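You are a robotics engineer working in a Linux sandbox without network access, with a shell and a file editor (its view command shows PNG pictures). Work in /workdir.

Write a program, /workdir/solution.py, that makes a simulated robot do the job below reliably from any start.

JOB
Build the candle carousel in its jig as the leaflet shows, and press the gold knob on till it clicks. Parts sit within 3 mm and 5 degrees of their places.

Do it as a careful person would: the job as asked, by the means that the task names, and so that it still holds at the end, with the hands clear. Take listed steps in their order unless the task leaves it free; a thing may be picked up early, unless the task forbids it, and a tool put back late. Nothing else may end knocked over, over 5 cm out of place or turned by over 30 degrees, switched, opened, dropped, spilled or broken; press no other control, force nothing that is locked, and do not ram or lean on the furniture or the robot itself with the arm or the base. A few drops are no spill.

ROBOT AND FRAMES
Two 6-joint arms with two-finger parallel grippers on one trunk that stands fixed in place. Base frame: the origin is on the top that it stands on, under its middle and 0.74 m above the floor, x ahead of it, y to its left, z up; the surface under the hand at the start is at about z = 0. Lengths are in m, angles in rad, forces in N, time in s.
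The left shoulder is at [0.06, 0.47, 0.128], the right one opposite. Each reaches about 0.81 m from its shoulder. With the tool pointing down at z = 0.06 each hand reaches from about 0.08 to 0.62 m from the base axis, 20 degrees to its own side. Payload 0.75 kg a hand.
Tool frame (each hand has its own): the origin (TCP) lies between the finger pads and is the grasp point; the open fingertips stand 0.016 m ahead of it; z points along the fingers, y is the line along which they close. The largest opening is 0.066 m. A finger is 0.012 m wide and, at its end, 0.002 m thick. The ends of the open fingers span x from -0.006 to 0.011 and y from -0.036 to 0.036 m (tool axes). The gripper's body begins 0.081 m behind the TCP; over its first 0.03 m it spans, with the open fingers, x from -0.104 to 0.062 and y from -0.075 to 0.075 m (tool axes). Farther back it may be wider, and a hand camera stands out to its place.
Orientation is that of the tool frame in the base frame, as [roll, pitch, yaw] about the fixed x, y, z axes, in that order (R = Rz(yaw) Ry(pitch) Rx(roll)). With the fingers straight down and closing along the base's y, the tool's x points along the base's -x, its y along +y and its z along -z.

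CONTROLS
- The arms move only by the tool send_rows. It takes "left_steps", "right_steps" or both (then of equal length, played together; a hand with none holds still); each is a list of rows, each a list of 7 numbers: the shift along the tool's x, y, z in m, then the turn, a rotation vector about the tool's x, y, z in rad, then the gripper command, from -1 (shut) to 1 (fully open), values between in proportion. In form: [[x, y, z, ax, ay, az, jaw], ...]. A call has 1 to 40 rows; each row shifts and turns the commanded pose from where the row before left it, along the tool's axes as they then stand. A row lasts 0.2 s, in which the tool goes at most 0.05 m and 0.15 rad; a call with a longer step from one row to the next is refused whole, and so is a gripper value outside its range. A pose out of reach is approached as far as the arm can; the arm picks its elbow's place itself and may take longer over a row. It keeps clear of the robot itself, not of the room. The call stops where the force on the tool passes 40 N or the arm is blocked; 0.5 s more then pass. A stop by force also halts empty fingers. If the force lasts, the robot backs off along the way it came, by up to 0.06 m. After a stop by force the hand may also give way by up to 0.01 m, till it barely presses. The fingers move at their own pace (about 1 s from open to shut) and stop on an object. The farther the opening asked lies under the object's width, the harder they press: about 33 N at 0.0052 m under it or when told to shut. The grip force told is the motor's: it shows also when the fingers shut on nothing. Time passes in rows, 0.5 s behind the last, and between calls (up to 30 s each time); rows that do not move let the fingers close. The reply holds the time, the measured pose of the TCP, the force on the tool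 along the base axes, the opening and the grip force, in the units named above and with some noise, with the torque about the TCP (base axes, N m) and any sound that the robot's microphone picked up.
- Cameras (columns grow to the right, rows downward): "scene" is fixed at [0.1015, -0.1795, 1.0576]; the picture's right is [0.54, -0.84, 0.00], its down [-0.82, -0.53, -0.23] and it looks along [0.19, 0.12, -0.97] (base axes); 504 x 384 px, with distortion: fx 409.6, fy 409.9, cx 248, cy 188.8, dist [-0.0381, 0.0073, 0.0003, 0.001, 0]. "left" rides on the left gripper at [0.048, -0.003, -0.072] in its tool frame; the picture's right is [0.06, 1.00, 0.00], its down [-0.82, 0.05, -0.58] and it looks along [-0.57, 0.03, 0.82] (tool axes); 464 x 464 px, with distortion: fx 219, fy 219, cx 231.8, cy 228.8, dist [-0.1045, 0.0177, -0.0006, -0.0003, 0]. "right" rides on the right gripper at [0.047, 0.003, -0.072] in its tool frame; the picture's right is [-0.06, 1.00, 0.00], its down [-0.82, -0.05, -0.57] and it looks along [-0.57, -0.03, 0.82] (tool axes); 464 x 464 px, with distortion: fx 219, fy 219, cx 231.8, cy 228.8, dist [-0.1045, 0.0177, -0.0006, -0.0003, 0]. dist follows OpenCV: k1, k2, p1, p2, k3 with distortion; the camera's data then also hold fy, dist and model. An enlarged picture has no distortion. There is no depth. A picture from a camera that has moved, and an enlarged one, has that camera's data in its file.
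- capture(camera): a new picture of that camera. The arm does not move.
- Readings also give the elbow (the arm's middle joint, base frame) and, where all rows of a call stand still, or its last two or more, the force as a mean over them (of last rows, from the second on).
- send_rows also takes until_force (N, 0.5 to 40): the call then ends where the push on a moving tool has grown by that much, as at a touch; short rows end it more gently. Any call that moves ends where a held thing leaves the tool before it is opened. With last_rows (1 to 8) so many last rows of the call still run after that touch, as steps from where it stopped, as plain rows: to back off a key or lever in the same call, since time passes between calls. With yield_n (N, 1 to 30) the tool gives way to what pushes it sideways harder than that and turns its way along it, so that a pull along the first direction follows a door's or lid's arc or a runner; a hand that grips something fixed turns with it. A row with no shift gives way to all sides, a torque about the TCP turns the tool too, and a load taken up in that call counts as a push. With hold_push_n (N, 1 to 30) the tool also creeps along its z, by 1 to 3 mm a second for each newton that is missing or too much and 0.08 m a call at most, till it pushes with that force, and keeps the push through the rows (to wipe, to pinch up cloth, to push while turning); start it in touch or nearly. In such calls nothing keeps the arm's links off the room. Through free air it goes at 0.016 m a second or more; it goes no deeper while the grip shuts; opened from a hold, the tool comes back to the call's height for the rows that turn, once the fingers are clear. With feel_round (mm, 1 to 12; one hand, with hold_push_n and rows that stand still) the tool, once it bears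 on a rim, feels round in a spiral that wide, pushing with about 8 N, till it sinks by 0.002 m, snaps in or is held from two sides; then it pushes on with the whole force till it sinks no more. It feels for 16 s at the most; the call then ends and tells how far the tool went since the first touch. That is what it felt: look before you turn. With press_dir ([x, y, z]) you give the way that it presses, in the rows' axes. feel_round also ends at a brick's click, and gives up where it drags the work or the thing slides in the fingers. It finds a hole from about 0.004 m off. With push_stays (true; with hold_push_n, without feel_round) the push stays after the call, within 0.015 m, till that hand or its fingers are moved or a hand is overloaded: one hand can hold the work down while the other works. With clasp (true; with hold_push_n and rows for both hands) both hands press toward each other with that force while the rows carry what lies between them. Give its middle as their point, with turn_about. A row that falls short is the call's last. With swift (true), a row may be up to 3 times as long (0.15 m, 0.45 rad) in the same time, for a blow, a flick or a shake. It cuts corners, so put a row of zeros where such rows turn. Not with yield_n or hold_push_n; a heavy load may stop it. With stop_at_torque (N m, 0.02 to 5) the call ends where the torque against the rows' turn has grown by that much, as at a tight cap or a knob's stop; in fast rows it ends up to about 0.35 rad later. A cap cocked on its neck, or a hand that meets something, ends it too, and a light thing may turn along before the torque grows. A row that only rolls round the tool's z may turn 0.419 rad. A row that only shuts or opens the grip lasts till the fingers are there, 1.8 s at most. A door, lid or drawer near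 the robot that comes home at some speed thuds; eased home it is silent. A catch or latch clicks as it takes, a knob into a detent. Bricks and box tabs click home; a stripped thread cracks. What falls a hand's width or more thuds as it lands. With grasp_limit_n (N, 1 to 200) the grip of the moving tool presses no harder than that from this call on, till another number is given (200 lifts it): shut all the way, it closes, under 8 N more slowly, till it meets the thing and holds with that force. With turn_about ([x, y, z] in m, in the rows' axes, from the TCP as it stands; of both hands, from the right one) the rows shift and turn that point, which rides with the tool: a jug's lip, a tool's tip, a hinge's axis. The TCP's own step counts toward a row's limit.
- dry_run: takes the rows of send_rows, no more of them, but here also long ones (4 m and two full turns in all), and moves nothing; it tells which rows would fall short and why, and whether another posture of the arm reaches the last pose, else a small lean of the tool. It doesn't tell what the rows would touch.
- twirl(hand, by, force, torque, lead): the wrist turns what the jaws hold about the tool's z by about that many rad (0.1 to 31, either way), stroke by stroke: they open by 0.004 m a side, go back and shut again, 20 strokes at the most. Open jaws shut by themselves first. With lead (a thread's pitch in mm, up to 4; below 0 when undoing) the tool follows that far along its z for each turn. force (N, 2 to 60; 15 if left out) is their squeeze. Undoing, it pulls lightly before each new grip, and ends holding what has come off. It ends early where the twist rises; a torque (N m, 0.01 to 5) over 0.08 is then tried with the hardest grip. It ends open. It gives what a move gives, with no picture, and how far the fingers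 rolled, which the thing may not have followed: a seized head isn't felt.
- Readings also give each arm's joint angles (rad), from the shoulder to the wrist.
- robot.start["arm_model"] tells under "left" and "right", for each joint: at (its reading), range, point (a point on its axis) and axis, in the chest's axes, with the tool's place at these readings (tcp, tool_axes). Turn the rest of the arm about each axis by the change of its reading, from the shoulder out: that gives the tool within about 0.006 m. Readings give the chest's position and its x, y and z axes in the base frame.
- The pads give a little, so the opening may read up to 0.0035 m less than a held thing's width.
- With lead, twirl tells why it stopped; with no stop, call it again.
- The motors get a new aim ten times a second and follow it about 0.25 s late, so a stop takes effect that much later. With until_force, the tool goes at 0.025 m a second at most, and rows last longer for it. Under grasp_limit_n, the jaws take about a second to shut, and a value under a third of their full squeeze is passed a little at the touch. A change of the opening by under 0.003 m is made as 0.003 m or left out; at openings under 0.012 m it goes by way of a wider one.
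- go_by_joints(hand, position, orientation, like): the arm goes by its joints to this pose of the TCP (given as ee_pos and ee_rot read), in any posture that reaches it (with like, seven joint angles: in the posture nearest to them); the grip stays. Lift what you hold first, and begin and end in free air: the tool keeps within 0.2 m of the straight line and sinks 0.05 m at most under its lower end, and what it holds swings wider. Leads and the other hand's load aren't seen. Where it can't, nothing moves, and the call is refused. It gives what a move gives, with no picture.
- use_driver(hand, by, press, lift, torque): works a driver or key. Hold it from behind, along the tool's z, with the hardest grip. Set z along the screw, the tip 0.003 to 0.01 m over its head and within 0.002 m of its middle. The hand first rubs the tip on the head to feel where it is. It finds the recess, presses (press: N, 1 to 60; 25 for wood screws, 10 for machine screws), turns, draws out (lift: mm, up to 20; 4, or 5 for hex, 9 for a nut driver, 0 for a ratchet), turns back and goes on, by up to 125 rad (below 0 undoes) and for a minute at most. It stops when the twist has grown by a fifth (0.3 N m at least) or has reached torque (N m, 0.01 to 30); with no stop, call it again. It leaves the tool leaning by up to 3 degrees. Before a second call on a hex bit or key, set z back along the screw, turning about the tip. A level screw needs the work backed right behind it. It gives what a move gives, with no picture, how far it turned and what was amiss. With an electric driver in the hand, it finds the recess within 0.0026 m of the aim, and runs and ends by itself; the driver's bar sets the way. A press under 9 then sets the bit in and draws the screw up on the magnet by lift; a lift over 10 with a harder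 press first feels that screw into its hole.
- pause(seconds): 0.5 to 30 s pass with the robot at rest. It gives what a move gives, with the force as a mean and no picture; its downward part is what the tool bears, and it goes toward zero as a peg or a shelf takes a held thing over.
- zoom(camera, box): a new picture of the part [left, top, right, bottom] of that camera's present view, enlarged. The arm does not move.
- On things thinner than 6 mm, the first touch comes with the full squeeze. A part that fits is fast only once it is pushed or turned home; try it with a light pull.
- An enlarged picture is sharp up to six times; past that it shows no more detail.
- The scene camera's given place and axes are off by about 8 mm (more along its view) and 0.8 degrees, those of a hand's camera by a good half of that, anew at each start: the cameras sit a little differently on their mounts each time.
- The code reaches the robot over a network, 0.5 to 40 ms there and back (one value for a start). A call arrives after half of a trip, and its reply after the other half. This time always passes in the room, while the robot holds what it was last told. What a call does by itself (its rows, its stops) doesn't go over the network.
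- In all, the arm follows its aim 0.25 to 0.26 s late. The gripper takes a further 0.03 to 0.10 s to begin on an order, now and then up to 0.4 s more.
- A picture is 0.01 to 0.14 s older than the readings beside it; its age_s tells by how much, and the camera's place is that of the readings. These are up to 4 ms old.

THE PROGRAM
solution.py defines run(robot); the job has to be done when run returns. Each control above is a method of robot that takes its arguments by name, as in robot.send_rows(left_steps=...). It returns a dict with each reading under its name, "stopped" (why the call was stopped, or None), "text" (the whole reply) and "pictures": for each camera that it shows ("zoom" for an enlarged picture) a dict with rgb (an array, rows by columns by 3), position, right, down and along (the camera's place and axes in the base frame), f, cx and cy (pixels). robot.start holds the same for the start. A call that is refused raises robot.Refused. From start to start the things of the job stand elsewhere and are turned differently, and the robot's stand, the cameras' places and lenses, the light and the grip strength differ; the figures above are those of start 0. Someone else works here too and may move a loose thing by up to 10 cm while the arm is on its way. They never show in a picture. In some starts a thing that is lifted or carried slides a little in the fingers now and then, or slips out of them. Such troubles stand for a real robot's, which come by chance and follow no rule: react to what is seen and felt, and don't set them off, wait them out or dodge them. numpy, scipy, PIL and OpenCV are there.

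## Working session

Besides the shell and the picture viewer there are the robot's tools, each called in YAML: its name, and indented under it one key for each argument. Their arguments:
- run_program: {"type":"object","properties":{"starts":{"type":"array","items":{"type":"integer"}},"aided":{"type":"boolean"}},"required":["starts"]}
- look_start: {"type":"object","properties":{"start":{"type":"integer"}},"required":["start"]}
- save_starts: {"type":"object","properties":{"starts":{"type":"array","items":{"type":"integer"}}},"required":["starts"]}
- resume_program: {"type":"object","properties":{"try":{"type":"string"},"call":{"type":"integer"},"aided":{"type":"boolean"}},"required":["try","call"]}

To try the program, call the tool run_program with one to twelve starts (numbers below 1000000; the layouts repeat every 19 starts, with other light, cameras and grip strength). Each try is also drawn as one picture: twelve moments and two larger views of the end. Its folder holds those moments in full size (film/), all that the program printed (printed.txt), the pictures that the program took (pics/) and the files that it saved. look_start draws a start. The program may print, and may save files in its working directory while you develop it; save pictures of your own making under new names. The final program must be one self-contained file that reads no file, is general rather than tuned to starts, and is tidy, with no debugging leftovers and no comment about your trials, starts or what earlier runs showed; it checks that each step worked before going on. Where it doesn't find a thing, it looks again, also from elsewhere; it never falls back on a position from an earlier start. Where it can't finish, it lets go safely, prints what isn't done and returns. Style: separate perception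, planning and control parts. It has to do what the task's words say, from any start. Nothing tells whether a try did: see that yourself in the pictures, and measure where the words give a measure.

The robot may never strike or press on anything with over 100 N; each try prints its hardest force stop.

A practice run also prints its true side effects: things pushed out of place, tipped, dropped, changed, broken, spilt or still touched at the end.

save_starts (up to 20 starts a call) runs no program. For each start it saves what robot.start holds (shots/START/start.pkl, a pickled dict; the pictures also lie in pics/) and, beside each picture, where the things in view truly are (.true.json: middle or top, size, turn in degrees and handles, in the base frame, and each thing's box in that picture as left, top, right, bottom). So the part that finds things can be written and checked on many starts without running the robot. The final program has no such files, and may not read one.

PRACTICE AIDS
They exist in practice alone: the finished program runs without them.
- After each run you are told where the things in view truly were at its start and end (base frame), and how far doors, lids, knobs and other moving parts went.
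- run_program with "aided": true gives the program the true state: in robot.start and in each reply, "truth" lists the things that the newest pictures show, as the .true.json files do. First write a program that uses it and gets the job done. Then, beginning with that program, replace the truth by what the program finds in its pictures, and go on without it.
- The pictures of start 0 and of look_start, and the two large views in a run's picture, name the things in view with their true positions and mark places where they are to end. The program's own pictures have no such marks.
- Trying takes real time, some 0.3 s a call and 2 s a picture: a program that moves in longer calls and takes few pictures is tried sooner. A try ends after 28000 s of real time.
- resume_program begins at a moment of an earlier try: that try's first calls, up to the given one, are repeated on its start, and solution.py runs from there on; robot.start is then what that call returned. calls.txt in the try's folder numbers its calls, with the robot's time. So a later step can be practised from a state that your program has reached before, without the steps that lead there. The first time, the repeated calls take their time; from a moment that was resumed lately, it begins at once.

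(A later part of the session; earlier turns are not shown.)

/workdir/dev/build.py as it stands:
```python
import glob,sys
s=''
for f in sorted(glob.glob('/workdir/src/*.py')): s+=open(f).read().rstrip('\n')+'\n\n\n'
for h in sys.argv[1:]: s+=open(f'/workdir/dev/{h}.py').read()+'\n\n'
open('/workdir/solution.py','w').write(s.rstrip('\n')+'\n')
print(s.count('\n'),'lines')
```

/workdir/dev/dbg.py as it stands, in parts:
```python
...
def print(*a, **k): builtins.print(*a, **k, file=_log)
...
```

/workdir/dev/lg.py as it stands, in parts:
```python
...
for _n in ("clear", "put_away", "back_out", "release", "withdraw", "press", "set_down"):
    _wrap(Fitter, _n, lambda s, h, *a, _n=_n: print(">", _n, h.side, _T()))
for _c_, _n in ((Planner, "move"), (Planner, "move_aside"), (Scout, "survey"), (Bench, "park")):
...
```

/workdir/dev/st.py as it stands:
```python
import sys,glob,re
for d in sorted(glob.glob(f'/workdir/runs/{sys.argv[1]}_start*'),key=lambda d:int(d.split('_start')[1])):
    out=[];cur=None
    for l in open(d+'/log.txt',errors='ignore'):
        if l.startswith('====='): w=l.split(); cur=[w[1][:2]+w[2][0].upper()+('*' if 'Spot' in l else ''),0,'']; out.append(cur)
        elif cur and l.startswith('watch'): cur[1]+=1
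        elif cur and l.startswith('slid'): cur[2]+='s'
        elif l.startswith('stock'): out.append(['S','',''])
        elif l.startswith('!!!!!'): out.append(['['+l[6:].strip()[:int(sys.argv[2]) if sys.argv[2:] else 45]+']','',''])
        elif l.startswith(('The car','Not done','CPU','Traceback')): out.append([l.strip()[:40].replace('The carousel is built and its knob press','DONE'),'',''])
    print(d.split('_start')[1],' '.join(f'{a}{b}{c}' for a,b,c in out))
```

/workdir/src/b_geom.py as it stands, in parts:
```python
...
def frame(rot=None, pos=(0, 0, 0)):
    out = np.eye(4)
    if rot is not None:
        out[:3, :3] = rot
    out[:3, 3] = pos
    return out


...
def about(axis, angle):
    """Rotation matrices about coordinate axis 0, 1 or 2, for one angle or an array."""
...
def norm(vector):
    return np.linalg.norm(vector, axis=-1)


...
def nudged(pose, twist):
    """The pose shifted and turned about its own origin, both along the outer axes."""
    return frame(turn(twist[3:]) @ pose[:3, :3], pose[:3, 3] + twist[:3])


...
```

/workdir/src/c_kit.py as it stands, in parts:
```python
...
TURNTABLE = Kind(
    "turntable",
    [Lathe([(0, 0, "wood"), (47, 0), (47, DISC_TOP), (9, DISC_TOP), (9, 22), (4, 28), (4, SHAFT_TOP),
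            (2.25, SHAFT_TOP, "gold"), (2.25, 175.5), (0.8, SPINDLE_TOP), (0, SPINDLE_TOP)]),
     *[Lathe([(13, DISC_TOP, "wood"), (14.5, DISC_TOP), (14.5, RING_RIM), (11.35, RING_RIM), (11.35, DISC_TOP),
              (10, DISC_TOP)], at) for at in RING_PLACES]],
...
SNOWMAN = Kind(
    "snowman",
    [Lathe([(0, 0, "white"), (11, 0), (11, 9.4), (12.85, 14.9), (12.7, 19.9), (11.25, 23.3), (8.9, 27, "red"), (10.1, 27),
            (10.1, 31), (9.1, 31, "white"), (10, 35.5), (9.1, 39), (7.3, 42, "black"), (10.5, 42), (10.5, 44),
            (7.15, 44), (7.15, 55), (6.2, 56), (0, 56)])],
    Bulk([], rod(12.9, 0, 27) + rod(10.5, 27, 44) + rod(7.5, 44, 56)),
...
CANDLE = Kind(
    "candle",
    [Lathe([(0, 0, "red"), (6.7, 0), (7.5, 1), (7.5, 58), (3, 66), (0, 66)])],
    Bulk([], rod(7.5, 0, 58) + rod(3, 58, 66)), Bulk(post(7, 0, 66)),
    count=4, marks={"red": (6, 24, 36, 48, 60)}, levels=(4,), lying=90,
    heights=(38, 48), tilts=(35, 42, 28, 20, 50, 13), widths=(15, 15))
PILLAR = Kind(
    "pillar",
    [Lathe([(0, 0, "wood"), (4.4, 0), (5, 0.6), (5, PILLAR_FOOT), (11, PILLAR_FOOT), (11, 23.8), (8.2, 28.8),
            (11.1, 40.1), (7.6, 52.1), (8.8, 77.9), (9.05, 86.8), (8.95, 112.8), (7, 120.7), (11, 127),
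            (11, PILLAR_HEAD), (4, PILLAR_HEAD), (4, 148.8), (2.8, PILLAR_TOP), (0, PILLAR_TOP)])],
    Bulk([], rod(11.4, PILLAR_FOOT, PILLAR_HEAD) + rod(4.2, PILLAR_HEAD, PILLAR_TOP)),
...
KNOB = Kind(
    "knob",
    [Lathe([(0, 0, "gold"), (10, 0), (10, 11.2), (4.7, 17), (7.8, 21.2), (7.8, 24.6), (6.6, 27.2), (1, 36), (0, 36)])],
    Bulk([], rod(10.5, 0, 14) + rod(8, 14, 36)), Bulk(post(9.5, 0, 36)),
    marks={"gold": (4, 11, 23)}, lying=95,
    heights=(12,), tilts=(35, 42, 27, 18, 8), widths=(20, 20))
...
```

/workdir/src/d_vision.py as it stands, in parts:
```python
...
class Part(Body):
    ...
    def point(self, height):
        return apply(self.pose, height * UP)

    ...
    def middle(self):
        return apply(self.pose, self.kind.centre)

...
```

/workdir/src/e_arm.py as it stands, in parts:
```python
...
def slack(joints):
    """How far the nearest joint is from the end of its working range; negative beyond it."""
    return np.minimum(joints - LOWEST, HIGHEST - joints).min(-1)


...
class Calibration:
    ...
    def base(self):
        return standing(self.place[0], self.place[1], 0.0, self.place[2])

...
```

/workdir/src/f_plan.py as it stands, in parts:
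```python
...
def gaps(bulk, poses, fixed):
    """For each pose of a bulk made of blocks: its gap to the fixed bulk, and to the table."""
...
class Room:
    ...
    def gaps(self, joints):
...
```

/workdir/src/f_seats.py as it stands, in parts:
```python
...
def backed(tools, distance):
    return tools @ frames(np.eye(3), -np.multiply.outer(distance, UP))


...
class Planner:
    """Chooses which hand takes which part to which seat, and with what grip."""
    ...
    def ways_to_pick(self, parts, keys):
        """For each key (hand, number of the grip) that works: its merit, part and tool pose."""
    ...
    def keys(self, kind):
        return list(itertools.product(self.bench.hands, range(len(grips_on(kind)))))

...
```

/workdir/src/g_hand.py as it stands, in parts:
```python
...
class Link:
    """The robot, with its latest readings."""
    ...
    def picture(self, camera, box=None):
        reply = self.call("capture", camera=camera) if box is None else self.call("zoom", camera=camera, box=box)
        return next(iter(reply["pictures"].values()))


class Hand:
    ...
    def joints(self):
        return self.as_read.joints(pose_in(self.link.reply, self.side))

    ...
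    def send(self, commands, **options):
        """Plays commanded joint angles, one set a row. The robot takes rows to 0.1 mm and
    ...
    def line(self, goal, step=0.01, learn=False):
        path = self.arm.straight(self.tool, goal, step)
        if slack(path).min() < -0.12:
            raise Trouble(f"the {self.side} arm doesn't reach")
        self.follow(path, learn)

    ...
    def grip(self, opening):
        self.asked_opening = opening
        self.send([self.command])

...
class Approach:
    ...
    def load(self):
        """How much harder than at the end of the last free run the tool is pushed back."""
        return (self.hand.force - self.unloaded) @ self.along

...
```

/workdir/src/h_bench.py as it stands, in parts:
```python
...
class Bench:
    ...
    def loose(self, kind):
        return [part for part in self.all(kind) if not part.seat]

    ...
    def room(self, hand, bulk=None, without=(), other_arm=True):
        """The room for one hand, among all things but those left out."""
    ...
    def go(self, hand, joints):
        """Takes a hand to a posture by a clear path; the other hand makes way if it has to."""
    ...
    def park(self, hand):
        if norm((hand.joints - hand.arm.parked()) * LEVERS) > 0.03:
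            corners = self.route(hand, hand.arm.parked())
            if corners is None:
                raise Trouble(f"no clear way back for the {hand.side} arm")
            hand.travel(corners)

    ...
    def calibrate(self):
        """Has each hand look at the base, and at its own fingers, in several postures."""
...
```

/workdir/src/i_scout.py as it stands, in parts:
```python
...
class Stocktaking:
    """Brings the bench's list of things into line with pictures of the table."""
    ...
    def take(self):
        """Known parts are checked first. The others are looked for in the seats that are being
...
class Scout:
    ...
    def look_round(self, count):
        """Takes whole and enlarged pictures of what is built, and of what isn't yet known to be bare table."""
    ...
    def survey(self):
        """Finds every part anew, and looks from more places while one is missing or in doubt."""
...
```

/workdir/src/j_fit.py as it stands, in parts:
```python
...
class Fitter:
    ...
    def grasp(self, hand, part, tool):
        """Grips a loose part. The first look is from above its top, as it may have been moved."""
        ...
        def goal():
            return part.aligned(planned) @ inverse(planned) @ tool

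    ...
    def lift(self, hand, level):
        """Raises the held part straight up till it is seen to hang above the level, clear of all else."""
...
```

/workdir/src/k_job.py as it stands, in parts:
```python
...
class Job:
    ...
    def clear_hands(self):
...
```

run_program:
  starts: [50,51,52,53,54,55]

```text
start 50: the program ran to its end; ended at 1894 s after 1378 calls; force stops 0; side effects: none; picture: runs/030_start50/film.png
truly, at the start (base frame, m): spindle turntable middle [0.095, 0.15, 0.089], turned -60.0 degrees; snowman figure middle [0.464, 0.091, 0.028], turned 142.0 degrees; snowman figure middle [0.299, 0.352, 0.028], turned -122.0 degrees; snowman figure middle [0.471, 0.023, 0.028], turned -127.0 degrees; taper candle middle [0.46, -0.172, 0.038], turned -90.0 degrees; taper candle middle [0.46, -0.227, 0.038], turned -90.0 degrees; taper candle middle [0.46, -0.282, 0.038], turned -90.0 degrees; taper candle middle [0.46, -0.337, 0.038], turned -90.0 degrees; turned pillar middle [0.385, 0.193, 0.082], turned -90.0 degrees; turned pillar middle [0.385, 0.127, 0.082], turned -90.0 degrees; bridge bar middle [0.48, 0.211, 0.018], turned -101.0 degrees; fan wheel middle [0.259, -0.298, 0.013], turned -159.0 degrees; spindle knob middle [0.483, -0.076, 0.018], turned -40.0 degrees; carousel base middle [0.33, -0.03, 0.024], turned -90.0 degrees; carousel leaflet middle [0.679, -0.03, 0.133], turned -90.0 degrees; ball knob middle [0.352, 0.435, 0.01], turned 0.0 degrees
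truly, at the end (base frame, m): spindle turntable middle [0.331, -0.029, 0.115], turned -140.0 degrees; snowman figure middle [0.361, -0.024, 0.062], turned 143.0 degrees; snowman figure middle [0.311, -0.005, 0.062], turned -41.0 degrees; snowman figure middle [0.32, -0.058, 0.062], turned -79.0 degrees; taper candle middle [0.269, 0.033, 0.056], turned 56.0 degrees; taper candle middle [0.393, -0.091, 0.056], turned 53.0 degrees; taper candle middle [0.393, 0.033, 0.056], turned 44.0 degrees; taper candle middle [0.269, -0.091, 0.056], turned -29.0 degrees; turned pillar middle [0.331, 0.041, 0.084], turned -106.0 degrees; turned pillar middle [0.331, -0.099, 0.084], turned -119.0 degrees; bridge bar middle [0.398, 0.087, 0.012], turned -177.0 degrees; fan wheel middle [0.259, -0.298, 0.013], turned -159.0 degrees; spindle knob middle [0.483, -0.076, 0.018], turned -40.0 degrees; ball knob middle [0.352, 0.435, 0.01], turned 0.0 degrees; ball knob middle [0.296, 0.435, 0.01], turned 0.0 degrees; ball knob middle [0.408, 0.435, 0.01], turned 0.0 degrees

start 51: the program ran to its end; ended at 269 s after 155 calls; force stops 0; side effects: carousel table is still touched; picture: runs/030_start51/film.png
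truly, at the start (base frame, m): spindle turntable middle [0.097, 0.167, 0.089], turned -137.0 degrees; snowman figure middle [0.296, 0.075, 0.028], turned 151.0 degrees; snowman figure middle [0.388, 0.229, 0.028], turned -132.0 degrees; snowman figure middle [0.347, 0.319, 0.028], turned -161.0 degrees; taper candle middle [0.46, -0.222, 0.038], turned -90.0 degrees; taper candle middle [0.46, -0.277, 0.038], turned -90.0 degrees; taper candle middle [0.46, -0.332, 0.038], turned -90.0 degrees; taper candle middle [0.46, -0.387, 0.038], turned -90.0 degrees; turned pillar middle [0.385, 0.143, 0.082], turned -90.0 degrees; turned pillar middle [0.385, 0.077, 0.082], turned -90.0 degrees; bridge bar middle [0.483, 0.161, 0.018], turned 111.0 degrees; fan wheel middle [0.241, -0.351, 0.013], turned 101.0 degrees; spindle knob middle [0.459, -0.099, 0.018], turned -87.0 degrees; carousel base middle [0.33, -0.08, 0.024], turned -90.0 degrees; carousel leaflet middle [0.646, -0.076, 0.133], turned -90.0 degrees; ball knob middle [0.352, 0.385, 0.01], turned 0.0 degrees
truly, at the end (base frame, m): spindle turntable middle [0.098, 0.167, 0.09], turned -138.0 degrees; snowman figure middle [0.296, 0.075, 0.028], turned 151.0 degrees; snowman figure middle [0.388, 0.229, 0.028], turned -132.0 degrees; snowman figure middle [0.347, 0.319, 0.028], turned -161.0 degrees; taper candle middle [0.46, -0.222, 0.038], turned -90.0 degrees; taper candle middle [0.46, -0.277, 0.038], turned -90.0 degrees; taper candle middle [0.46, -0.332, 0.038], turned -90.0 degrees; taper candle middle [0.46, -0.387, 0.038], turned -90.0 degrees; turned pillar middle [0.385, 0.143, 0.082], turned -90.0 degrees; turned pillar middle [0.385, 0.077, 0.082], turned -90.0 degrees; bridge bar middle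 [0.483, 0.161, 0.018], turned 111.0 degrees; fan wheel middle [0.241, -0.351, 0.013], turned 101.0 degrees; spindle knob middle [0.216, 0.063, 0.018], turned -24.0 degrees; square top frame middle [0.3, 0.51, 0.017], turned -90.0 degrees; ball knob middle [0.352, 0.385, 0.01], turned 0.0 degrees; ball knob middle [0.296, 0.385, 0.01], turned 0.0 degrees

    ~~~~~~~~~~~~~~~~~^^^^^^^^^^^^^^^^^
  File "solution.py", line 2688, in new
    try: r = old(self, *a, **k)
             ~~~^^^^^^^^^^^^^^^
  File "solution.py", line 2543, in clear
    step(hand)
    ~~~~^^^^^^
  File "solution.py", line 2687, in new
    x = before(self, *a, **k) if before else None
        ~~~~~~^^^^^^^^^^^^^^^
TypeError: <lambda>() got an unexpected keyword argument 'seat'

start 52: the program ran to its end; ended at 1714 s after 1072 calls; force stops 0; side effects: carousel pillar0 is still touched; picture: runs/030_start52/film.png
truly, at the start (base frame, m): spindle turntable middle [0.241, 0.299, 0.089], turned -1.0 degrees; snowman figure middle [0.324, 0.188, 0.028], turned 69.0 degrees; snowman figure middle [0.271, 0.442, 0.028], turned -107.0 degrees; snowman figure middle [0.278, 0.395, 0.028], turned 96.0 degrees; taper candle middle [0.46, -0.122, 0.038], turned -90.0 degrees; taper candle middle [0.46, -0.177, 0.038], turned -90.0 degrees; taper candle middle [0.46, -0.232, 0.038], turned -90.0 degrees; taper candle middle [0.46, -0.287, 0.038], turned -90.0 degrees; turned pillar middle [0.385, 0.243, 0.082], turned -90.0 degrees; turned pillar middle [0.385, 0.177, 0.082], turned -90.0 degrees; bridge bar middle [0.551, 0.269, 0.006], turned -55.0 degrees; fan wheel middle [0.201, -0.211, 0.013], turned 128.0 degrees; spindle knob middle [0.415, -0.155, 0.018], turned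 -178.0 degrees; carousel base middle [0.33, 0.02, 0.024], turned -90.0 degrees; carousel leaflet middle [0.628, -0.065, 0.133], turned -91.0 degrees; ball knob middle [0.352, 0.485, 0.01], turned 0.0 degrees
truly, at the end (base frame, m): spindle turntable middle [0.329, 0.02, 0.115], turned 112.0 degrees; snowman figure middle [0.304, 0.039, 0.062], turned -5.0 degrees; snowman figure middle [0.358, 0.031, 0.062], turned 28.0 degrees; snowman figure middle [0.325, -0.011, 0.062], turned 58.0 degrees; taper candle middle [0.267, 0.081, 0.056], turned -67.0 degrees; taper candle middle [0.391, -0.042, 0.056], turned -91.0 degrees; taper candle middle [0.267, -0.043, 0.056], turned -135.0 degrees; taper candle middle [0.391, 0.082, 0.056], turned -76.0 degrees; turned pillar middle [0.386, 0.244, 0.083], turned -91.0 degrees; turned pillar middle [0.385, 0.177, 0.082], turned -90.0 degrees; bridge bar middle [0.551, 0.269, 0.006], turned -55.0 degrees; fan wheel middle [0.201, -0.211, 0.013], turned 128.0 degrees; spindle knob middle [0.415, -0.155, 0.018], turned -178.0 degrees; carousel base middle [0.329, 0.019, 0.024], turned -90.0 degrees; carousel leaflet middle [0.628, -0.065, 0.133], turned -91.0 degrees; ball knob middle [0.408, 0.485, 0.01], turned 0.0 degrees

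    ~~~~~~~~~~~~~~~~~^^^^^^^^^^^^^^^^^
  File "solution.py", line 2688, in new
    try: r = old(self, *a, **k)
             ~~~^^^^^^^^^^^^^^^
  File "solution.py", line 2543, in clear
    step(hand)
    ~~~~^^^^^^
  File "solution.py", line 2687, in new
    x = before(self, *a, **k) if before else None
        ~~~~~~^^^^^^^^^^^^^^^
TypeError: <lambda>() got an unexpected keyword argument 'seat'

start 53: the program ran to its end; ended at 2889 s after 1885 calls; force stops 0; side effects: none; picture: runs/030_start53/film.png
truly, at the start (base frame, m): spindle turntable middle [0.132, -0.038, 0.089], turned 43.0 degrees; snowman figure middle [0.255, 0.089, 0.028], turned 93.0 degrees; snowman figure middle [0.255, -0.035, 0.028], turned -174.0 degrees; snowman figure middle [0.523, -0.189, 0.028], turned 28.0 degrees; taper candle middle [0.46, -0.322, 0.038], turned -90.0 degrees; taper candle middle [0.46, -0.377, 0.038], turned -90.0 degrees; taper candle middle [0.46, -0.432, 0.038], turned -90.0 degrees; taper candle middle [0.46, -0.487, 0.038], turned -90.0 degrees; turned pillar middle [0.385, 0.043, 0.082], turned -90.0 degrees; turned pillar middle [0.385, -0.023, 0.082], turned -90.0 degrees; bridge bar middle [0.498, 0.135, 0.006], turned 13.0 degrees; fan wheel middle [0.272, -0.424, 0.013], turned -157.0 degrees; spindle knob middle [0.472, -0.133, 0.018], turned 146.0 degrees; tin roof middle [0.465, 0.41, 0.035], turned -90.0 degrees; square top frame middle [0.3, 0.41, 0.017], turned -90.0 degrees; carousel base middle [0.33, -0.18, 0.024], turned -90.0 degrees
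truly, at the end (base frame, m): spindle turntable middle [0.33, -0.18, 0.115], turned -71.0 degrees; snowman figure middle [0.336, -0.15, 0.062], turned -15.0 degrees; snowman figure middle [0.301, -0.19, 0.062], turned -132.0 degrees; snowman figure middle [0.353, -0.2, 0.062], turned 82.0 degrees; taper candle middle [0.268, -0.242, 0.056], turned 135.0 degrees; taper candle middle [0.268, -0.118, 0.056], turned -43.0 degrees; taper candle middle [0.392, -0.118, 0.056], turned 157.0 degrees; taper candle middle [0.392, -0.242, 0.056], turned 164.0 degrees; turned pillar middle [0.33, -0.25, 0.084], turned -87.0 degrees; turned pillar middle [0.477, -0.121, 0.011], turned -6.0 degrees; bridge bar middle [0.498, 0.135, 0.006], turned 13.0 degrees; fan wheel middle [0.272, -0.424, 0.013], turned -157.0 degrees; spindle knob middle [0.495, -0.136, 0.018], turned 146.0 degrees; square top frame middle [0.3, 0.41, 0.017], turned -90.0 degrees; tin roof middle [0.465, 0.41, 0.035], turned -90.0 degrees; ball knob middle [0.296, 0.285, 0.01], turned 0.0 degrees

start 54: the program ran to its end; ended at 1612 s after 1270 calls; force stops 0; side effects: none; picture: runs/030_start54/film.png
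truly, at the start (base frame, m): spindle turntable middle [0.088, 0.195, 0.089], turned 165.0 degrees; snowman figure middle [0.099, 0.314, 0.028], turned 3.0 degrees; snowman figure middle [0.325, 0.268, 0.028], turned 159.0 degrees; snowman figure middle [0.462, 0.016, 0.028], turned -97.0 degrees; taper candle middle [0.46, -0.122, 0.038], turned -90.0 degrees; taper candle middle [0.46, -0.177, 0.038], turned -90.0 degrees; taper candle middle [0.46, -0.232, 0.038], turned -90.0 degrees; taper candle middle [0.46, -0.287, 0.038], turned -90.0 degrees; turned pillar middle [0.385, 0.243, 0.082], turned -90.0 degrees; turned pillar middle [0.385, 0.177, 0.082], turned -90.0 degrees; bridge bar middle [0.533, 0.336, 0.006], turned -175.0 degrees; fan wheel middle [0.27, -0.229, 0.013], turned -159.0 degrees; spindle knob middle [0.522, -0.359, 0.018], turned 156.0 degrees; carousel base middle [0.33, 0.02, 0.024], turned -90.0 degrees; carousel leaflet middle [0.624, -0.037, 0.133], turned -97.0 degrees; ball knob middle [0.352, 0.485, 0.01], turned 0.0 degrees
truly, at the end (base frame, m): spindle turntable middle [0.33, 0.02, 0.115], turned -122.0 degrees; snowman figure middle [0.304, 0.037, 0.062], turned 165.0 degrees; snowman figure middle [0.329, -0.011, 0.062], turned 128.0 degrees; snowman figure middle [0.358, 0.035, 0.062], turned -161.0 degrees; taper candle middle [0.392, 0.083, 0.056], turned 45.0 degrees; taper candle middle [0.392, -0.041, 0.056], turned 53.0 degrees; taper candle middle [0.268, 0.082, 0.056], turned 22.0 degrees; taper candle middle [0.268, -0.042, 0.056], turned -38.0 degrees; turned pillar middle [0.33, -0.05, 0.084], turned 30.0 degrees; turned pillar middle [0.33, 0.09, 0.084], turned -103.0 degrees; bridge bar middle [0.33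, 0.021, 0.153], turned 90.0 degrees; fan wheel middle [0.33, 0.021, 0.18], turned -89.0 degrees; spindle knob middle [0.33, 0.02, 0.211], turned 172.0 degrees; ball knob middle [0.296, 0.485, 0.01], turned 0.0 degrees; ball knob middle [0.352, 0.485, 0.01], turned 0.0 degrees; ball knob middle [0.24, 0.485, 0.01], turned 0.0 degrees

start 55: the program ran to its end; ended at 1559 s after 1197 calls; force stops 0; side effects: none; picture: runs/030_start55/film.png
truly, at the start (base frame, m): spindle turntable middle [0.24, 0.224, 0.089], turned 59.0 degrees; snowman figure middle [0.341, 0.313, 0.028], turned 26.0 degrees; snowman figure middle [0.475, 0.065, 0.028], turned -61.0 degrees; snowman figure middle [0.285, 0.405, 0.028], turned -80.0 degrees; taper candle middle [0.46, -0.122, 0.038], turned -90.0 degrees; taper candle middle [0.46, -0.177, 0.038], turned -90.0 degrees; taper candle middle [0.46, -0.232, 0.038], turned -90.0 degrees; taper candle middle [0.46, -0.287, 0.038], turned -90.0 degrees; turned pillar middle [0.385, 0.243, 0.082], turned -90.0 degrees; turned pillar middle [0.385, 0.177, 0.082], turned -90.0 degrees; bridge bar middle [0.486, 0.278, 0.018], turned -122.0 degrees; fan wheel middle [0.19, -0.248, 0.013], turned 38.0 degrees; spindle knob middle [0.363, -0.217, 0.018], turned -167.0 degrees; carousel base middle [0.33, 0.02, 0.024], turned -90.0 degrees; carousel leaflet middle [0.631, -0.046, 0.133], turned -83.0 degrees; ball knob middle [0.352, 0.485, 0.01], turned 0.0 degrees
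truly, at the end (base frame, m): spindle turntable middle [0.33, 0.02, 0.115], turned -59.0 degrees; snowman figure middle [0.303, 0.004, 0.062], turned 175.0 degrees; snowman figure middle [0.357, 0.005, 0.062], turned -6.0 degrees; snowman figure middle [0.329, 0.051, 0.062], turned 111.0 degrees; taper candle middle [0.392, 0.082, 0.056], turned 57.0 degrees; taper candle middle [0.268, -0.042, 0.056], turned -7.0 degrees; taper candle middle [0.391, -0.042, 0.056], turned -82.0 degrees; taper candle middle [0.268, 0.082, 0.056], turned 174.0 degrees; turned pillar middle [0.33, -0.05, 0.084], turned -29.0 degrees; turned pillar middle [0.33, 0.09, 0.084], turned -174.0 degrees; bridge bar middle [0.33, 0.02, 0.153], turned 90.0 degrees; fan wheel middle [0.33, 0.02, 0.18], turned -81.0 degrees; spindle knob middle [0.33, 0.02, 0.211], turned 88.0 degrees; ball knob middle [0.296, 0.485, 0.01], turned 0.0 degrees; ball knob middle [0.352, 0.485, 0.01], turned 0.0 degrees; ball knob middle [0.24, 0.485, 0.01], turned 0.0 degrees
```

```bash
cd /workdir; python3 dev/st.py 030 60 | cut -c1-900; sed -i 's/_wrap(Fitter, _n, lambda s, h, \*a, _n=_n:/_wrap(Fitter, _n, lambda s, h, *a, _n=_n, **k:/' dev/lg.py
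```

```text
50 S tuR5 snL6 snR8 snL7 caR1 [DROP candle [ 428. -115.  120.]] S caR7 caR6 caR7 caR7 piR6 piL6 baL1 [DROP bar [399.  82. 198.]] S S S [no hand can take a bar to its place @ move call 1087] S [no hand can take a bar to its place @ move call 1161] S [no hand can take a bar to its place @ move call 1233] S [no hand can take a bar to its place @ move call 1305] S [no hand can take a bar to its place @ move call 1378] Not done, still to fit: 1 x bar, 1 x fan CPU 547 t=1894 call 1378
51 S knR*2 tuR0 [DROP turntable [ 94. 165.  11.]] Traceback (most recent call last): CPU 45 t=269 call 155
52 S S tuL1 [DROP turntable [288. 221. 139.]] S S S [a turntable is nowhere to be seen @ move call 284] S S tuL0 [the turntable isn't where it was @ inspect call 383] S S S tuL5 snL5 snL5 snL5 caR7 caR5 caR19s caR6 piL0 [DROP pillar [384. 248.  21.]] Traceback (most recent call last): CPU 1031 t=1714 call 1072
53 S tuR1 [DROP turntable [224. -81. 128.]] S tuR5 snL6 snR6 snR5 caR5 caR7 caR6 caR11 piR1 [DROP pillar [ 386. -191.  145.]] S S S piR5 [a pillar is nowhere to be seen @ move call 976] S S S [a pillar is nowhere to be seen @ move call 1157] S S S [a pillar is nowhere to be seen @ move call 1340] S S S [a pillar is nowhere to be seen @ move call 1521] S S S [a pillar is nowhere to be seen @ move call 1701] S S S [a pillar is nowhere to be seen @ move call 1881] Not done, still to fit: 1 x bar, 1 x fan CPU 1610 t=2889 call 1885
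54 S tuR0 [the turntable isn't where it was @ inspect call 110] S tuL5 snL6 snL7 snL5 caR6 caR6 caR5 caR5 piL5 piL8 baL11 faR1 [DROP fan [ 271. -232.   54.]] S faR7 knR1 [DROP knob [ 514. -271.   89.]] S knR7 S DONE CPU 326 t=1612 call 1270
55 S tuL1 [DROP turntable [247. 230.  75.]] S tuL5 snR7 snL6 snL6 caR6 caR6 caR5 caR6 piL11 piL5 baL1 [DROP bar [452. 171. 137.]] S baL11 faR5 knR6 S DONE CPU 347 t=1559 call 1197
```

```bash
cd /workdir; ls runs/030_start50/film runs/030_start50/pics | head -20; grep -A16 "^stock" runs/030_start50/log.txt | tail -17 | cut -c1-100; grep -A20 "^stock" runs/030_start53/log.txt | grep pillar | sort | uniq -c | sort -rn | head -8;  grep -A20 "^stock" runs/030_start52/log.txt | grep -E "stock|turntable" | cut -c1-100 | head -24
```

```text
runs/030_start50/film:
00_0s.png
01_41s.png
02_90s.png
03_148s.png
04_273s.png
05_389s.png
06_614s.png
07_889s.png
08_1102s.png
09_1321s.png
10_1670s.png
11_1894s.png

runs/030_start50/pics:
000_left.json
000_left.png
000_right.json
000_right.png
000_scene.json
stock 14 views cpu 21 t=1894 call 1378
     base [327.61 -33.83   0.  ] lean 0.0 yaw -0 sup 0.88
     leaflet [678.17 -32.48   1.77] lean 0.3 yaw -0 sup 0.62
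     turntable [327.64 -33.76  25.89] lean 0.2 yaw -111 sup 1.04 seated
     fan [ 256.28 -301.68    0.35] lean 0.2 yaw 0 sup 0.66
     pillar [ 327.48 -103.83    9.  ] lean 0.0 yaw -30 sup 1.06 seated
     pillar [327.74  36.17   9.  ] lean 0.0 yaw -15 sup 1.09 seated
     snowman [316.8  -62.78  34.  ] lean 0.2 yaw 23 sup 1.07 seated
     snowman [358.23 -28.63  33.81] lean 0.2 yaw -7 sup 1.09 seated
     snowman [307.94  -9.82  33.87] lean 0.2 yaw 65 sup 1.05 seated
     candle [389.49 -95.95  23.  ] lean 0.0 yaw 139 sup 1.21 seated
     candle [389.72  28.05  23.  ] lean 0.0 yaw 139 sup 1.19 seated
     candle [265.49 -95.71  23.  ] lean 0.0 yaw 57 sup 1.07 seated
     knob [481.19 -79.91  -0.22] lean 0.1 yaw 0 sup 0.91
     candle [265.72  28.29  23.  ] lean 0.0 yaw 33 sup 1.20 seated
     bar [396.75  80.16   6.84] lean 31.4 yaw 3 sup 0.95
slow survey 26
      5 Mishap: a pillar is nowhere to be seen.
      5      pillar [ 337.39 -249.03    9.  ] lean 0.0 yaw -1 sup 1.10 seated
      2      pillar [ 337.39 -249.03    9.  ] lean 0.0 yaw -1 sup 1.09 seated
      2      pillar [ 337.39 -249.03    9.  ] lean 0.0 yaw -1 sup 1.07 seated
      1 inspect pillar [390.22  43.78   6.78] lean 0.1 yaw 0 sup 0.83 moved 1.3
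      1 inspect pillar [390.06  43.99   6.64] lean 0.2 yaw 0 sup 0.83 moved 0.4
      1 ===== pillar right Seat [390.36  44.74   7.68] -> [ 337.39 -249.03    9.  ] tilt 42 merit 3.4 t=1384 call 926
      1 !!!!! a pillar is nowhere to be seen @ move call 1881
stock 10 views cpu 48 t=190 call 108
     turntable [240.91 302.03   0.14] lean 0.0 yaw -91 sup 0.72
stock 16 views cpu 17 t=267 call 140
     turntable [240.81 302.33   0.28] lean 0.1 yaw -91 sup 0.71
===== turntable left Seat [240.81 302.33   0.28] -> [331.56  23.47  26.  ] tilt 45 merit 2.9 t=267 c
  fit 22 fitting: turntable 0.79 [-0.97  0.27 -1.03 -0.03  0.15 -0.12]
inspect turntable [239.84 302.6   -0.75] lean 0.2 yaw -91 sup 0.79 moved 1.4
  fit 23 fitting: turntable 0.75 [-0.29 -0.33 -0.62 -0.02  0.15 -0.02]
stock 10 views cpu 100 t=390 call 218
stock 16 views cpu 113 t=471 call 251
stock 22 views cpu 129 t=544 call 284
!!!!! a turntable is nowhere to be seen @ move call 284
Mishap: a turntable is nowhere to be seen.
stock 10 views cpu 65 t=638 call 340
     turntable [159.68 257.85  47.66] lean 104.7 yaw -175 sup 0.64
stock 16 views cpu 13 t=712 call 373
     turntable [159.67 257.87  47.47] lean 104.7 yaw -175 sup 0.61
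===== turntable left Seat [159.67 257.87  47.47] -> [331.56  23.47  26.  ] tilt 41 merit 1.5 t=712 c
  fit 26 fitting: turntable 0.64 [-0.1  -4.15  2.65  0.34 -0.12 -0.53]
inspect turntable [159.57 253.73  50.12] lean 104.4 yaw -176 sup 0.64 moved 5.8
  fit 27 fitting: turntable 0.62 [ 0.62 -1.45  0.98 -0.3   0.07  0.09]
stock 10 views cpu 123 t=815 call 440
     turntable [159.53 257.79  47.56] lean 104.6 yaw 171 sup 0.50
stock 16 views cpu 111 t=899 call 474
```

```bash
cd /workdir; python3 - <<'E'
import cv2,glob,numpy as np,json
def near(run,pt,n=2,last=60):
    out=[]
    for f in sorted(glob.glob(f'runs/{run}/pics/*.json'),key=lambda f:int(f.split('/')[-1].split('_')[0]))[-last:]:
        p=json.load(open(f)); d=np.array(pt)-p['position']; z=d@p['along']
        u=p['f']*(d@p['right'])/z+p['cx']; v=p['f']*(d@p['down'])/z+p['cy']
        if z>0 and 90<u<374 and 90<v<330: out.append((-p['f']/z,f))
    return [cv2.resize(cv2.imread(f[:-5]+'.png'),(400,400)) for _,f in sorted(out)[:n]]
ims=near('030_start50',(.398,.087,.012),3)+near('030_start53',(.477,-.121,.011),3,90)
ims+= [ims[0]*0]*(6-len(ims))
cv2.imwrite('out/m.png',np.vstack([np.hstack(ims[:3]),np.hstack(ims[3:])]))
E
```

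```text
(no output)
```

View /workdir/out/m.png

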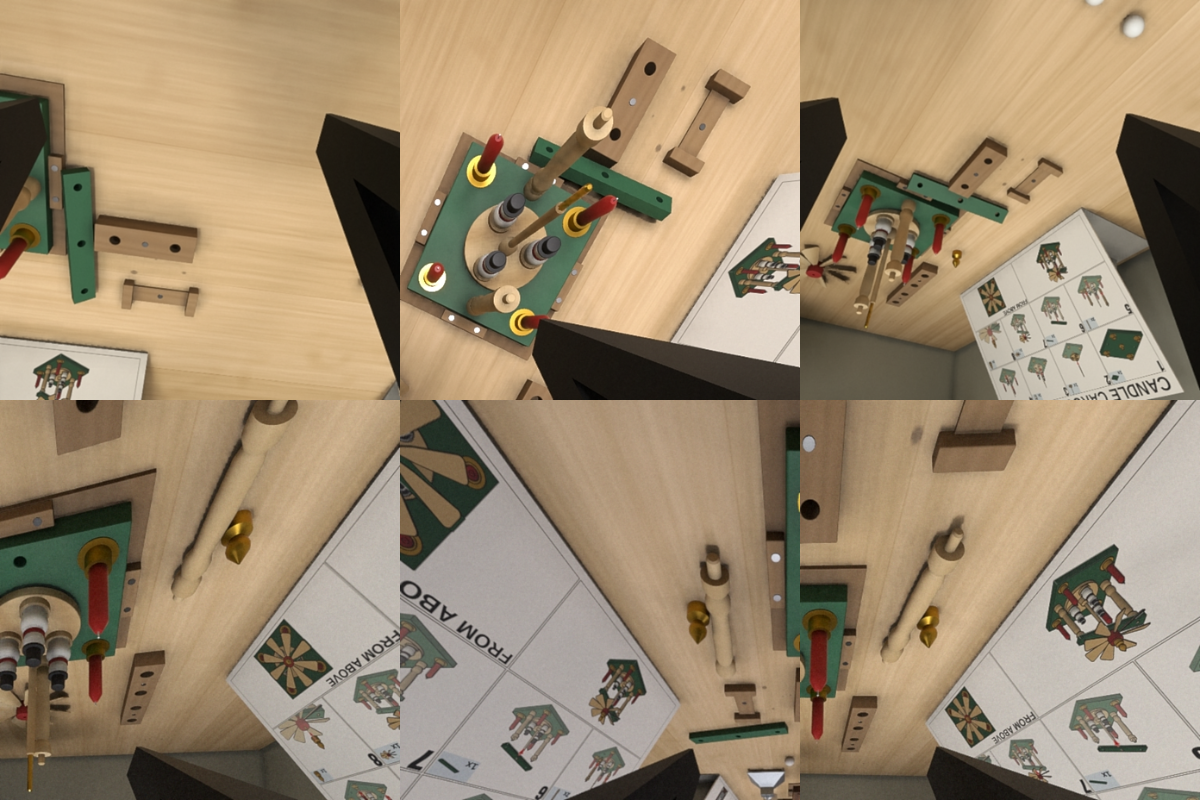

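```bash
cd /workdir; cat > dev/x7.py <<'E'
KEEP=False
def _run(robot):
    global KEEP
    j=Job(robot); b=j.bench; b.calibrate(); j.scout.survey(); f=j.fitter
    rng=np.random.default_rng(int(abs(robot.start["left_ee_pos"][0])*1e5))
    for kind in (TURNTABLE,PILLAR,PILLAR,CANDLE,SNOWMAN,KNOB):
        try:
            pl=Planner(b); ways=pl.ways_to_pick(b.loose(kind),pl.keys(kind))
            if not ways: continue
            key=max(ways,key=lambda k:ways[k][0]); h=key[0]; _,part,tool=ways[key]
            f.grasp(h,part,tool); f.lift(h,.05)
            for _ in range(30):
                to=np.r_[rng.uniform(.18,.5),part.middle[1]*.6+rng.normal(0,.12),rng.uniform(.06,.12)]
                if norm((to-b.base.point(0))[:2])<.1: continue
                a=rng.uniform(-.5,.5); goal=nudged(h.tool,np.r_[to-part.point(0),0,0,a]); goal=frame(goal[:3,:3]@about(1,rng.choice([-.25,.25])),goal[:3,3])
                q=h.arm.joints(goal)
                if slack(q)>.05 and b.room(h,other_arm=False).gaps(q[None]).min()>.03: b.go(h,q); break
            h.grip(h.opening+.006); h.send([h.command]*4); h.held=None; b.things.remove(part); h.line(backed(h.tool,.04)); b.park(h)
        except Trouble as e:
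            print('EXP',e); j.clear_hands()
    j.clear_hands()
    s=j.scout; s.wide,s.close=[],[]; b.surveyed,b.bare=False,np.zeros_like(b.bare); KEEP=True; T=[]
    pic=Link.picture
    def p2(self,camera,box=None):
        r=pic(self,camera,box); T.append(self.last.get('truth')); return r
    c=Link.call
    def c2(self,name,**a):
        self.last=c(self,name,**a); return self.last
    Link.call,Link.picture=c2,p2
    for count in (10,6):
        s.look_round(count); Stocktaking(b,s.wide,s.close).take()
    b.link.picture('scene'); pickle.dump(T,open('truth.pkl','wb'))
E
python3 dev/build.py dbg lg x7
```

```text
2783 lines
```

run_program:
  starts: [1,2,4,7]
  aided: true

```text
start 1: the program ran to its end; ended at 576 s after 322 calls; force stops 0; side effects: none; picture: runs/031_start1/film.png
truly, at the start (base frame, m): spindle turntable middle [0.348, 0.397, 0.089], turned 91.0 degrees; snowman figure middle [0.404, 0.3, 0.028], turned -46.0 degrees; snowman figure middle [0.151, 0.069, 0.028], turned -35.0 degrees; snowman figure middle [0.49, -0.071, 0.028], turned -41.0 degrees; taper candle middle [0.46, -0.122, 0.038], turned -90.0 degrees; taper candle middle [0.46, -0.177, 0.038], turned -90.0 degrees; taper candle middle [0.46, -0.232, 0.038], turned -90.0 degrees; taper candle middle [0.46, -0.287, 0.038], turned -90.0 degrees; turned pillar middle [0.385, 0.243, 0.082], turned -90.0 degrees; turned pillar middle [0.385, 0.177, 0.082], turned -90.0 degrees; bridge bar middle [0.132, 0.232, 0.006], turned -92.0 degrees; fan wheel middle [0.192, -0.249, 0.013], turned 151.0 degrees; spindle knob middle [0.537, -0.007, 0.018], turned 115.0 degrees; carousel base middle [0.33, 0.02, 0.024], turned -90.0 degrees; ball knob middle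 [0.408, 0.485, 0.01], turned 0.0 degrees; ball knob middle [0.352, 0.485, 0.01], turned 0.0 degrees
truly, at the end (base frame, m): spindle turntable middle [0.521, 0.234, 0.095], turned 68.0 degrees; snowman figure middle [0.287, 0.185, 0.021], turned 94.0 degrees; snowman figure middle [0.151, 0.069, 0.028], turned -35.0 degrees; snowman figure middle [0.49, -0.071, 0.028], turned -41.0 degrees; taper candle middle [0.29, -0.241, 0.007], turned -147.0 degrees; taper candle middle [0.46, -0.177, 0.038], turned -90.0 degrees; taper candle middle [0.46, -0.232, 0.038], turned -90.0 degrees; taper candle middle [0.46, -0.287, 0.038], turned -90.0 degrees; turned pillar middle [0.454, 0.019, 0.023], turned 110.0 degrees; turned pillar middle [0.242, 0.165, 0.011], turned 139.0 degrees; bridge bar middle [0.132, 0.232, 0.006], turned -92.0 degrees; fan wheel middle [0.192, -0.249, 0.013], turned 151.0 degrees; spindle knob middle [0.211, 0.204, 0.018], turned 135.0 degrees; ball knob middle [0.352, 0.485, 0.01], turned 0.0 degrees; ball knob middle [0.296, 0.485, 0.01], turned 0.0 degrees; ball knob middle [0.408, 0.485, 0.01], turned 0.0 degrees

start 2: the program ran to its end; ended at 591 s after 325 calls; force stops 0; side effects: none; picture: runs/031_start2/film.png
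truly, at the start (base frame, m): spindle turntable middle [0.124, -0.016, 0.089], turned 31.0 degrees; snowman figure middle [0.282, 0.163, 0.028], turned 33.0 degrees; snowman figure middle [0.318, 0.252, 0.028], turned 74.0 degrees; snowman figure middle [0.182, 0.156, 0.028], turned 19.0 degrees; taper candle middle [0.46, -0.172, 0.038], turned -90.0 degrees; taper candle middle [0.46, -0.227, 0.038], turned -90.0 degrees; taper candle middle [0.46, -0.282, 0.038], turned -90.0 degrees; taper candle middle [0.46, -0.337, 0.038], turned -90.0 degrees; turned pillar middle [0.385, 0.193, 0.082], turned -90.0 degrees; turned pillar middle [0.385, 0.127, 0.082], turned -90.0 degrees; bridge bar middle [0.515, 0.222, 0.006], turned 115.0 degrees; fan wheel middle [0.283, -0.298, 0.013], turned -136.0 degrees; spindle knob middle [0.527, 0.003, 0.018], turned -47.0 degrees; carousel base middle [0.33, -0.03, 0.024], turned -90.0 degrees; carousel leaflet middle [0.679, -0.03, 0.133], turned -90.0 degrees; ball knob middle [0.352, 0.435, 0.01], turned 0.0 degrees
truly, at the end (base frame, m): spindle turntable middle [0.158, 0.045, 0.089], turned 2.0 degrees; snowman figure middle [0.389, 0.09, 0.012], turned 80.0 degrees; snowman figure middle [0.318, 0.252, 0.028], turned 74.0 degrees; snowman figure middle [0.182, 0.156, 0.028], turned 19.0 degrees; taper candle middle [0.46, -0.172, 0.038], turned -90.0 degrees; taper candle middle [0.46, -0.227, 0.038], turned -90.0 degrees; taper candle middle [0.46, -0.282, 0.038], turned -90.0 degrees; taper candle middle [0.415, -0.214, 0.008], turned -152.0 degrees; turned pillar middle [0.191, 0.005, 0.018], turned -62.0 degrees; turned pillar middle [0.481, -0.005, 0.011], turned -131.0 degrees; bridge bar middle [0.515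, 0.222, 0.006], turned 115.0 degrees; fan wheel middle [0.283, -0.298, 0.013], turned -136.0 degrees; spindle knob middle [0.243, 0.165, 0.009], turned -172.0 degrees; ball knob middle [0.352, 0.435, 0.01], turned 0.0 degrees; ball knob middle [0.296, 0.435, 0.01], turned 0.0 degrees; ball knob middle [0.408, 0.435, 0.01], turned 0.0 degrees

start 4: the program ran to its end; ended at 538 s after 311 calls; force stops 0; side effects: none; picture: runs/031_start4/film.png
truly, at the start (base frame, m): spindle turntable middle [0.111, -0.172, 0.089], turned -161.0 degrees; snowman figure middle [0.263, 0.14, 0.028], turned -45.0 degrees; snowman figure middle [0.295, 0.089, 0.028], turned -119.0 degrees; snowman figure middle [0.089, -0.064, 0.028], turned 42.0 degrees; taper candle middle [0.46, -0.322, 0.038], turned -90.0 degrees; taper candle middle [0.46, -0.377, 0.038], turned -90.0 degrees; taper candle middle [0.46, -0.432, 0.038], turned -90.0 degrees; taper candle middle [0.46, -0.487, 0.038], turned -90.0 degrees; turned pillar middle [0.385, 0.043, 0.082], turned -90.0 degrees; turned pillar middle [0.385, -0.023, 0.082], turned -90.0 degrees; bridge bar middle [0.506, -0.155, 0.006], turned -64.0 degrees; fan wheel middle [0.298, -0.491, 0.013], turned -100.0 degrees; spindle knob middle [0.197, -0.27, 0.018], turned 63.0 degrees; carousel base middle [0.33, -0.18, 0.024], turned -90.0 degrees; ball knob middle [0.296, 0.285, 0.01], turned 0.0 degrees; ball knob middle [0.24, 0.285, 0.01], turned 0.0 degrees
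truly, at the end (base frame, m): spindle turntable middle [0.185, 0.063, 0.089], turned -167.0 degrees; snowman figure middle [0.221, 0.155, 0.012], turned -120.0 degrees; snowman figure middle [0.295, 0.09, 0.028], turned -120.0 degrees; snowman figure middle [0.089, -0.064, 0.028], turned 42.0 degrees; taper candle middle [0.298, -0.355, 0.008], turned -3.0 degrees; taper candle middle [0.46, -0.377, 0.038], turned -90.0 degrees; taper candle middle [0.46, -0.432, 0.038], turned -90.0 degrees; taper candle middle [0.46, -0.487, 0.038], turned -90.0 degrees; turned pillar middle [0.526, 0.025, 0.018], turned -15.0 degrees; turned pillar middle [0.282, 0.147, 0.011], turned -14.0 degrees; bridge bar middle [0.506, -0.155, 0.006], turned -64.0 degrees; fan wheel middle [0.298, -0.491, 0.013], turned -100.0 degrees; spindle knob middle [0.526, -0.295, 0.009], turned 44.0 degrees; square top frame middle [0.3, 0.41, 0.017], turned -90.0 degrees; tin roof middle [0.465, 0.41, 0.035], turned -90.0 degrees; ball knob middle [0.296, 0.285, 0.01], turned 0.0 degrees

start 7: the program ran to its end; ended at 533 s after 307 calls; force stops 0; side effects: none; picture: runs/031_start7/film.png
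truly, at the start (base frame, m): spindle turntable middle [0.39, 0.247, 0.089], turned -72.0 degrees; snowman figure middle [0.133, -0.037, 0.028], turned 124.0 degrees; snowman figure middle [0.173, -0.107, 0.028], turned -123.0 degrees; snowman figure middle [0.206, 0.266, 0.028], turned 128.0 degrees; taper candle middle [0.46, -0.222, 0.038], turned -90.0 degrees; taper candle middle [0.46, -0.277, 0.038], turned -90.0 degrees; taper candle middle [0.46, -0.332, 0.038], turned -90.0 degrees; taper candle middle [0.46, -0.387, 0.038], turned -90.0 degrees; turned pillar middle [0.385, 0.143, 0.082], turned -90.0 degrees; turned pillar middle [0.385, 0.077, 0.082], turned -90.0 degrees; bridge bar middle [0.522, 0.139, 0.006], turned 99.0 degrees; fan wheel middle [0.249, -0.355, 0.013], turned -28.0 degrees; spindle knob middle [0.477, -0.126, 0.018], turned 62.0 degrees; carousel base middle [0.33, -0.08, 0.024], turned -90.0 degrees; ball knob middle [0.352, 0.385, 0.01], turned 0.0 degrees; ball knob middle [0.408, 0.385, 0.01], turned 0.0 degrees
truly, at the end (base frame, m): spindle turntable middle [0.346, 0.329, 0.097], turned -50.0 degrees; snowman figure middle [0.112, -0.079, 0.012], turned 156.0 degrees; snowman figure middle [0.173, -0.107, 0.028], turned -123.0 degrees; snowman figure middle [0.206, 0.266, 0.028], turned 128.0 degrees; taper candle middle [0.229, -0.248, 0.008], turned 74.0 degrees; taper candle middle [0.46, -0.277, 0.038], turned -90.0 degrees; taper candle middle [0.46, -0.332, 0.038], turned -90.0 degrees; taper candle middle [0.46, -0.387, 0.038], turned -90.0 degrees; turned pillar middle [0.136, 0.066, 0.011], turned -56.0 degrees; turned pillar middle [0.392, 0.041, 0.011], turned -96.0 degrees; bridge bar middle [0.522,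 0.139, 0.006], turned 99.0 degrees; fan wheel middle [0.249, -0.355, 0.013], turned -28.0 degrees; spindle knob middle [0.211, 0.142, 0.009], turned -34.0 degrees; square top frame middle [0.3, 0.51, 0.017], turned -90.0 degrees; ball knob middle [0.296, 0.385, 0.01], turned 0.0 degrees; ball knob middle [0.24, 0.385, 0.01], turned 0.0 degrees
```

```bash
cd /workdir; ls runs/031_start1/*.pkl; python3 - <<'E'
import pickle
T=pickle.load(open('runs/031_start1/truth.pkl','rb')); t=T[-1]; t=t['things'] if isinstance(t,dict) else t
print([x for x in t if 'pillar' in x['name'] or 'turnt' in x['name']])
E
for s in 1 2 4 7; do echo == $s; grep -E "EXP|!!!" runs/031_start$s/log.txt | cut -c1-100; tac runs/031_start$s/log.txt | sed '/^stock/q' | tac | awk '/^stock/||($0~/lean/&&$0!~/lean [0-3]\.. .*sup 0\.[6-9]/)' | sed 's/  */ /g'; done
```

```text
runs/031_start1/round0289.pkl
runs/031_start1/round0321.pkl
runs/031_start1/sends.pkl
runs/031_start1/truth.pkl
[{'name': 'spindle turntable', 'centre': [0.521, 0.234, 0.095], 'size': [0.094, 0.094, 0.177], 'yaw': 68.0, 'tilt': 9, 'foot_top_z': [-0.002, 0.192]}, {'name': 'turned pillar', 'centre': [0.454, 0.019, 0.023], 'size': [0.022, 0.022, 0.151], 'yaw': 110.0, 'tilt': 79, 'foot_top_z': [-0.007, 0.052]}, {'name': 'turned pillar', 'centre': [0.242, 0.165, 0.011], 'size': [0.022, 0.022, 0.151], 'yaw': 139.0, 'tilt': 90, 'foot_top_z': [-0.002, 0.024]}]
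== 1
EXP the left arm doesn't reach
EXP the left arm doesn't reach
stock 16 views cpu 125 t=546 call 321
 snowman [485.29 -67.55 0.42] lean 0.3 yaw 4 sup 0.58
 snowman [299.8 171.29 8.61] lean 65.7 yaw 112 sup 0.86
 candle [ 267.15 -210.56 7.19] lean 90.5 yaw -148 sup 0.90
 turntable [505.27 225.84 8.33] lean 9.8 yaw 99 sup 0.59
== 2
stock 16 views cpu 48 t=561 call 324
 leaflet [674.97 -25.05 2.28] lean 0.4 yaw 0 sup 0.59
 snowman [355.76 98.81 13.21] lean 94.7 yaw -179 sup 0.78
 candle [ 394.88 -182.15 5.76] lean 89.8 yaw -150 sup 0.97
 knob [248.5 154.6 11.24] lean 99.7 yaw -105 sup 0.90
== 4
!!!!! the snowman isn't where it was @ inspect call 198
EXP the snowman isn't where it was
stock 16 views cpu 49 t=508 call 310
 snowman [250.72 143.83 14.2 ] lean 94.6 yaw 55 sup 0.79
 candle [ 301.99 -323.91 5.91] lean 90.1 yaw -3 sup 0.99
 knob [ 515.81 -283.25 11.59] lean 99.6 yaw 142 sup 0.87
== 7
!!!!! the snowman isn't where it was @ inspect call 197
EXP the snowman isn't where it was
stock 16 views cpu 124 t=503 call 306
 leaflet [673.94 -63.39 1.87] lean 0.4 yaw 1 sup 0.55
 snowman [131.9 -54.17 13.81] lean 94.4 yaw 66 sup 0.77
 candle [ 205.09 -239.6 6.96] lean 90.6 yaw 75 sup 0.96
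 knob [211.75 124.45 12.68] lean 101.0 yaw -44 sup 0.85
 turntable [355.88 348.44 11.96] lean 13.0 yaw -141 sup 0.62
```

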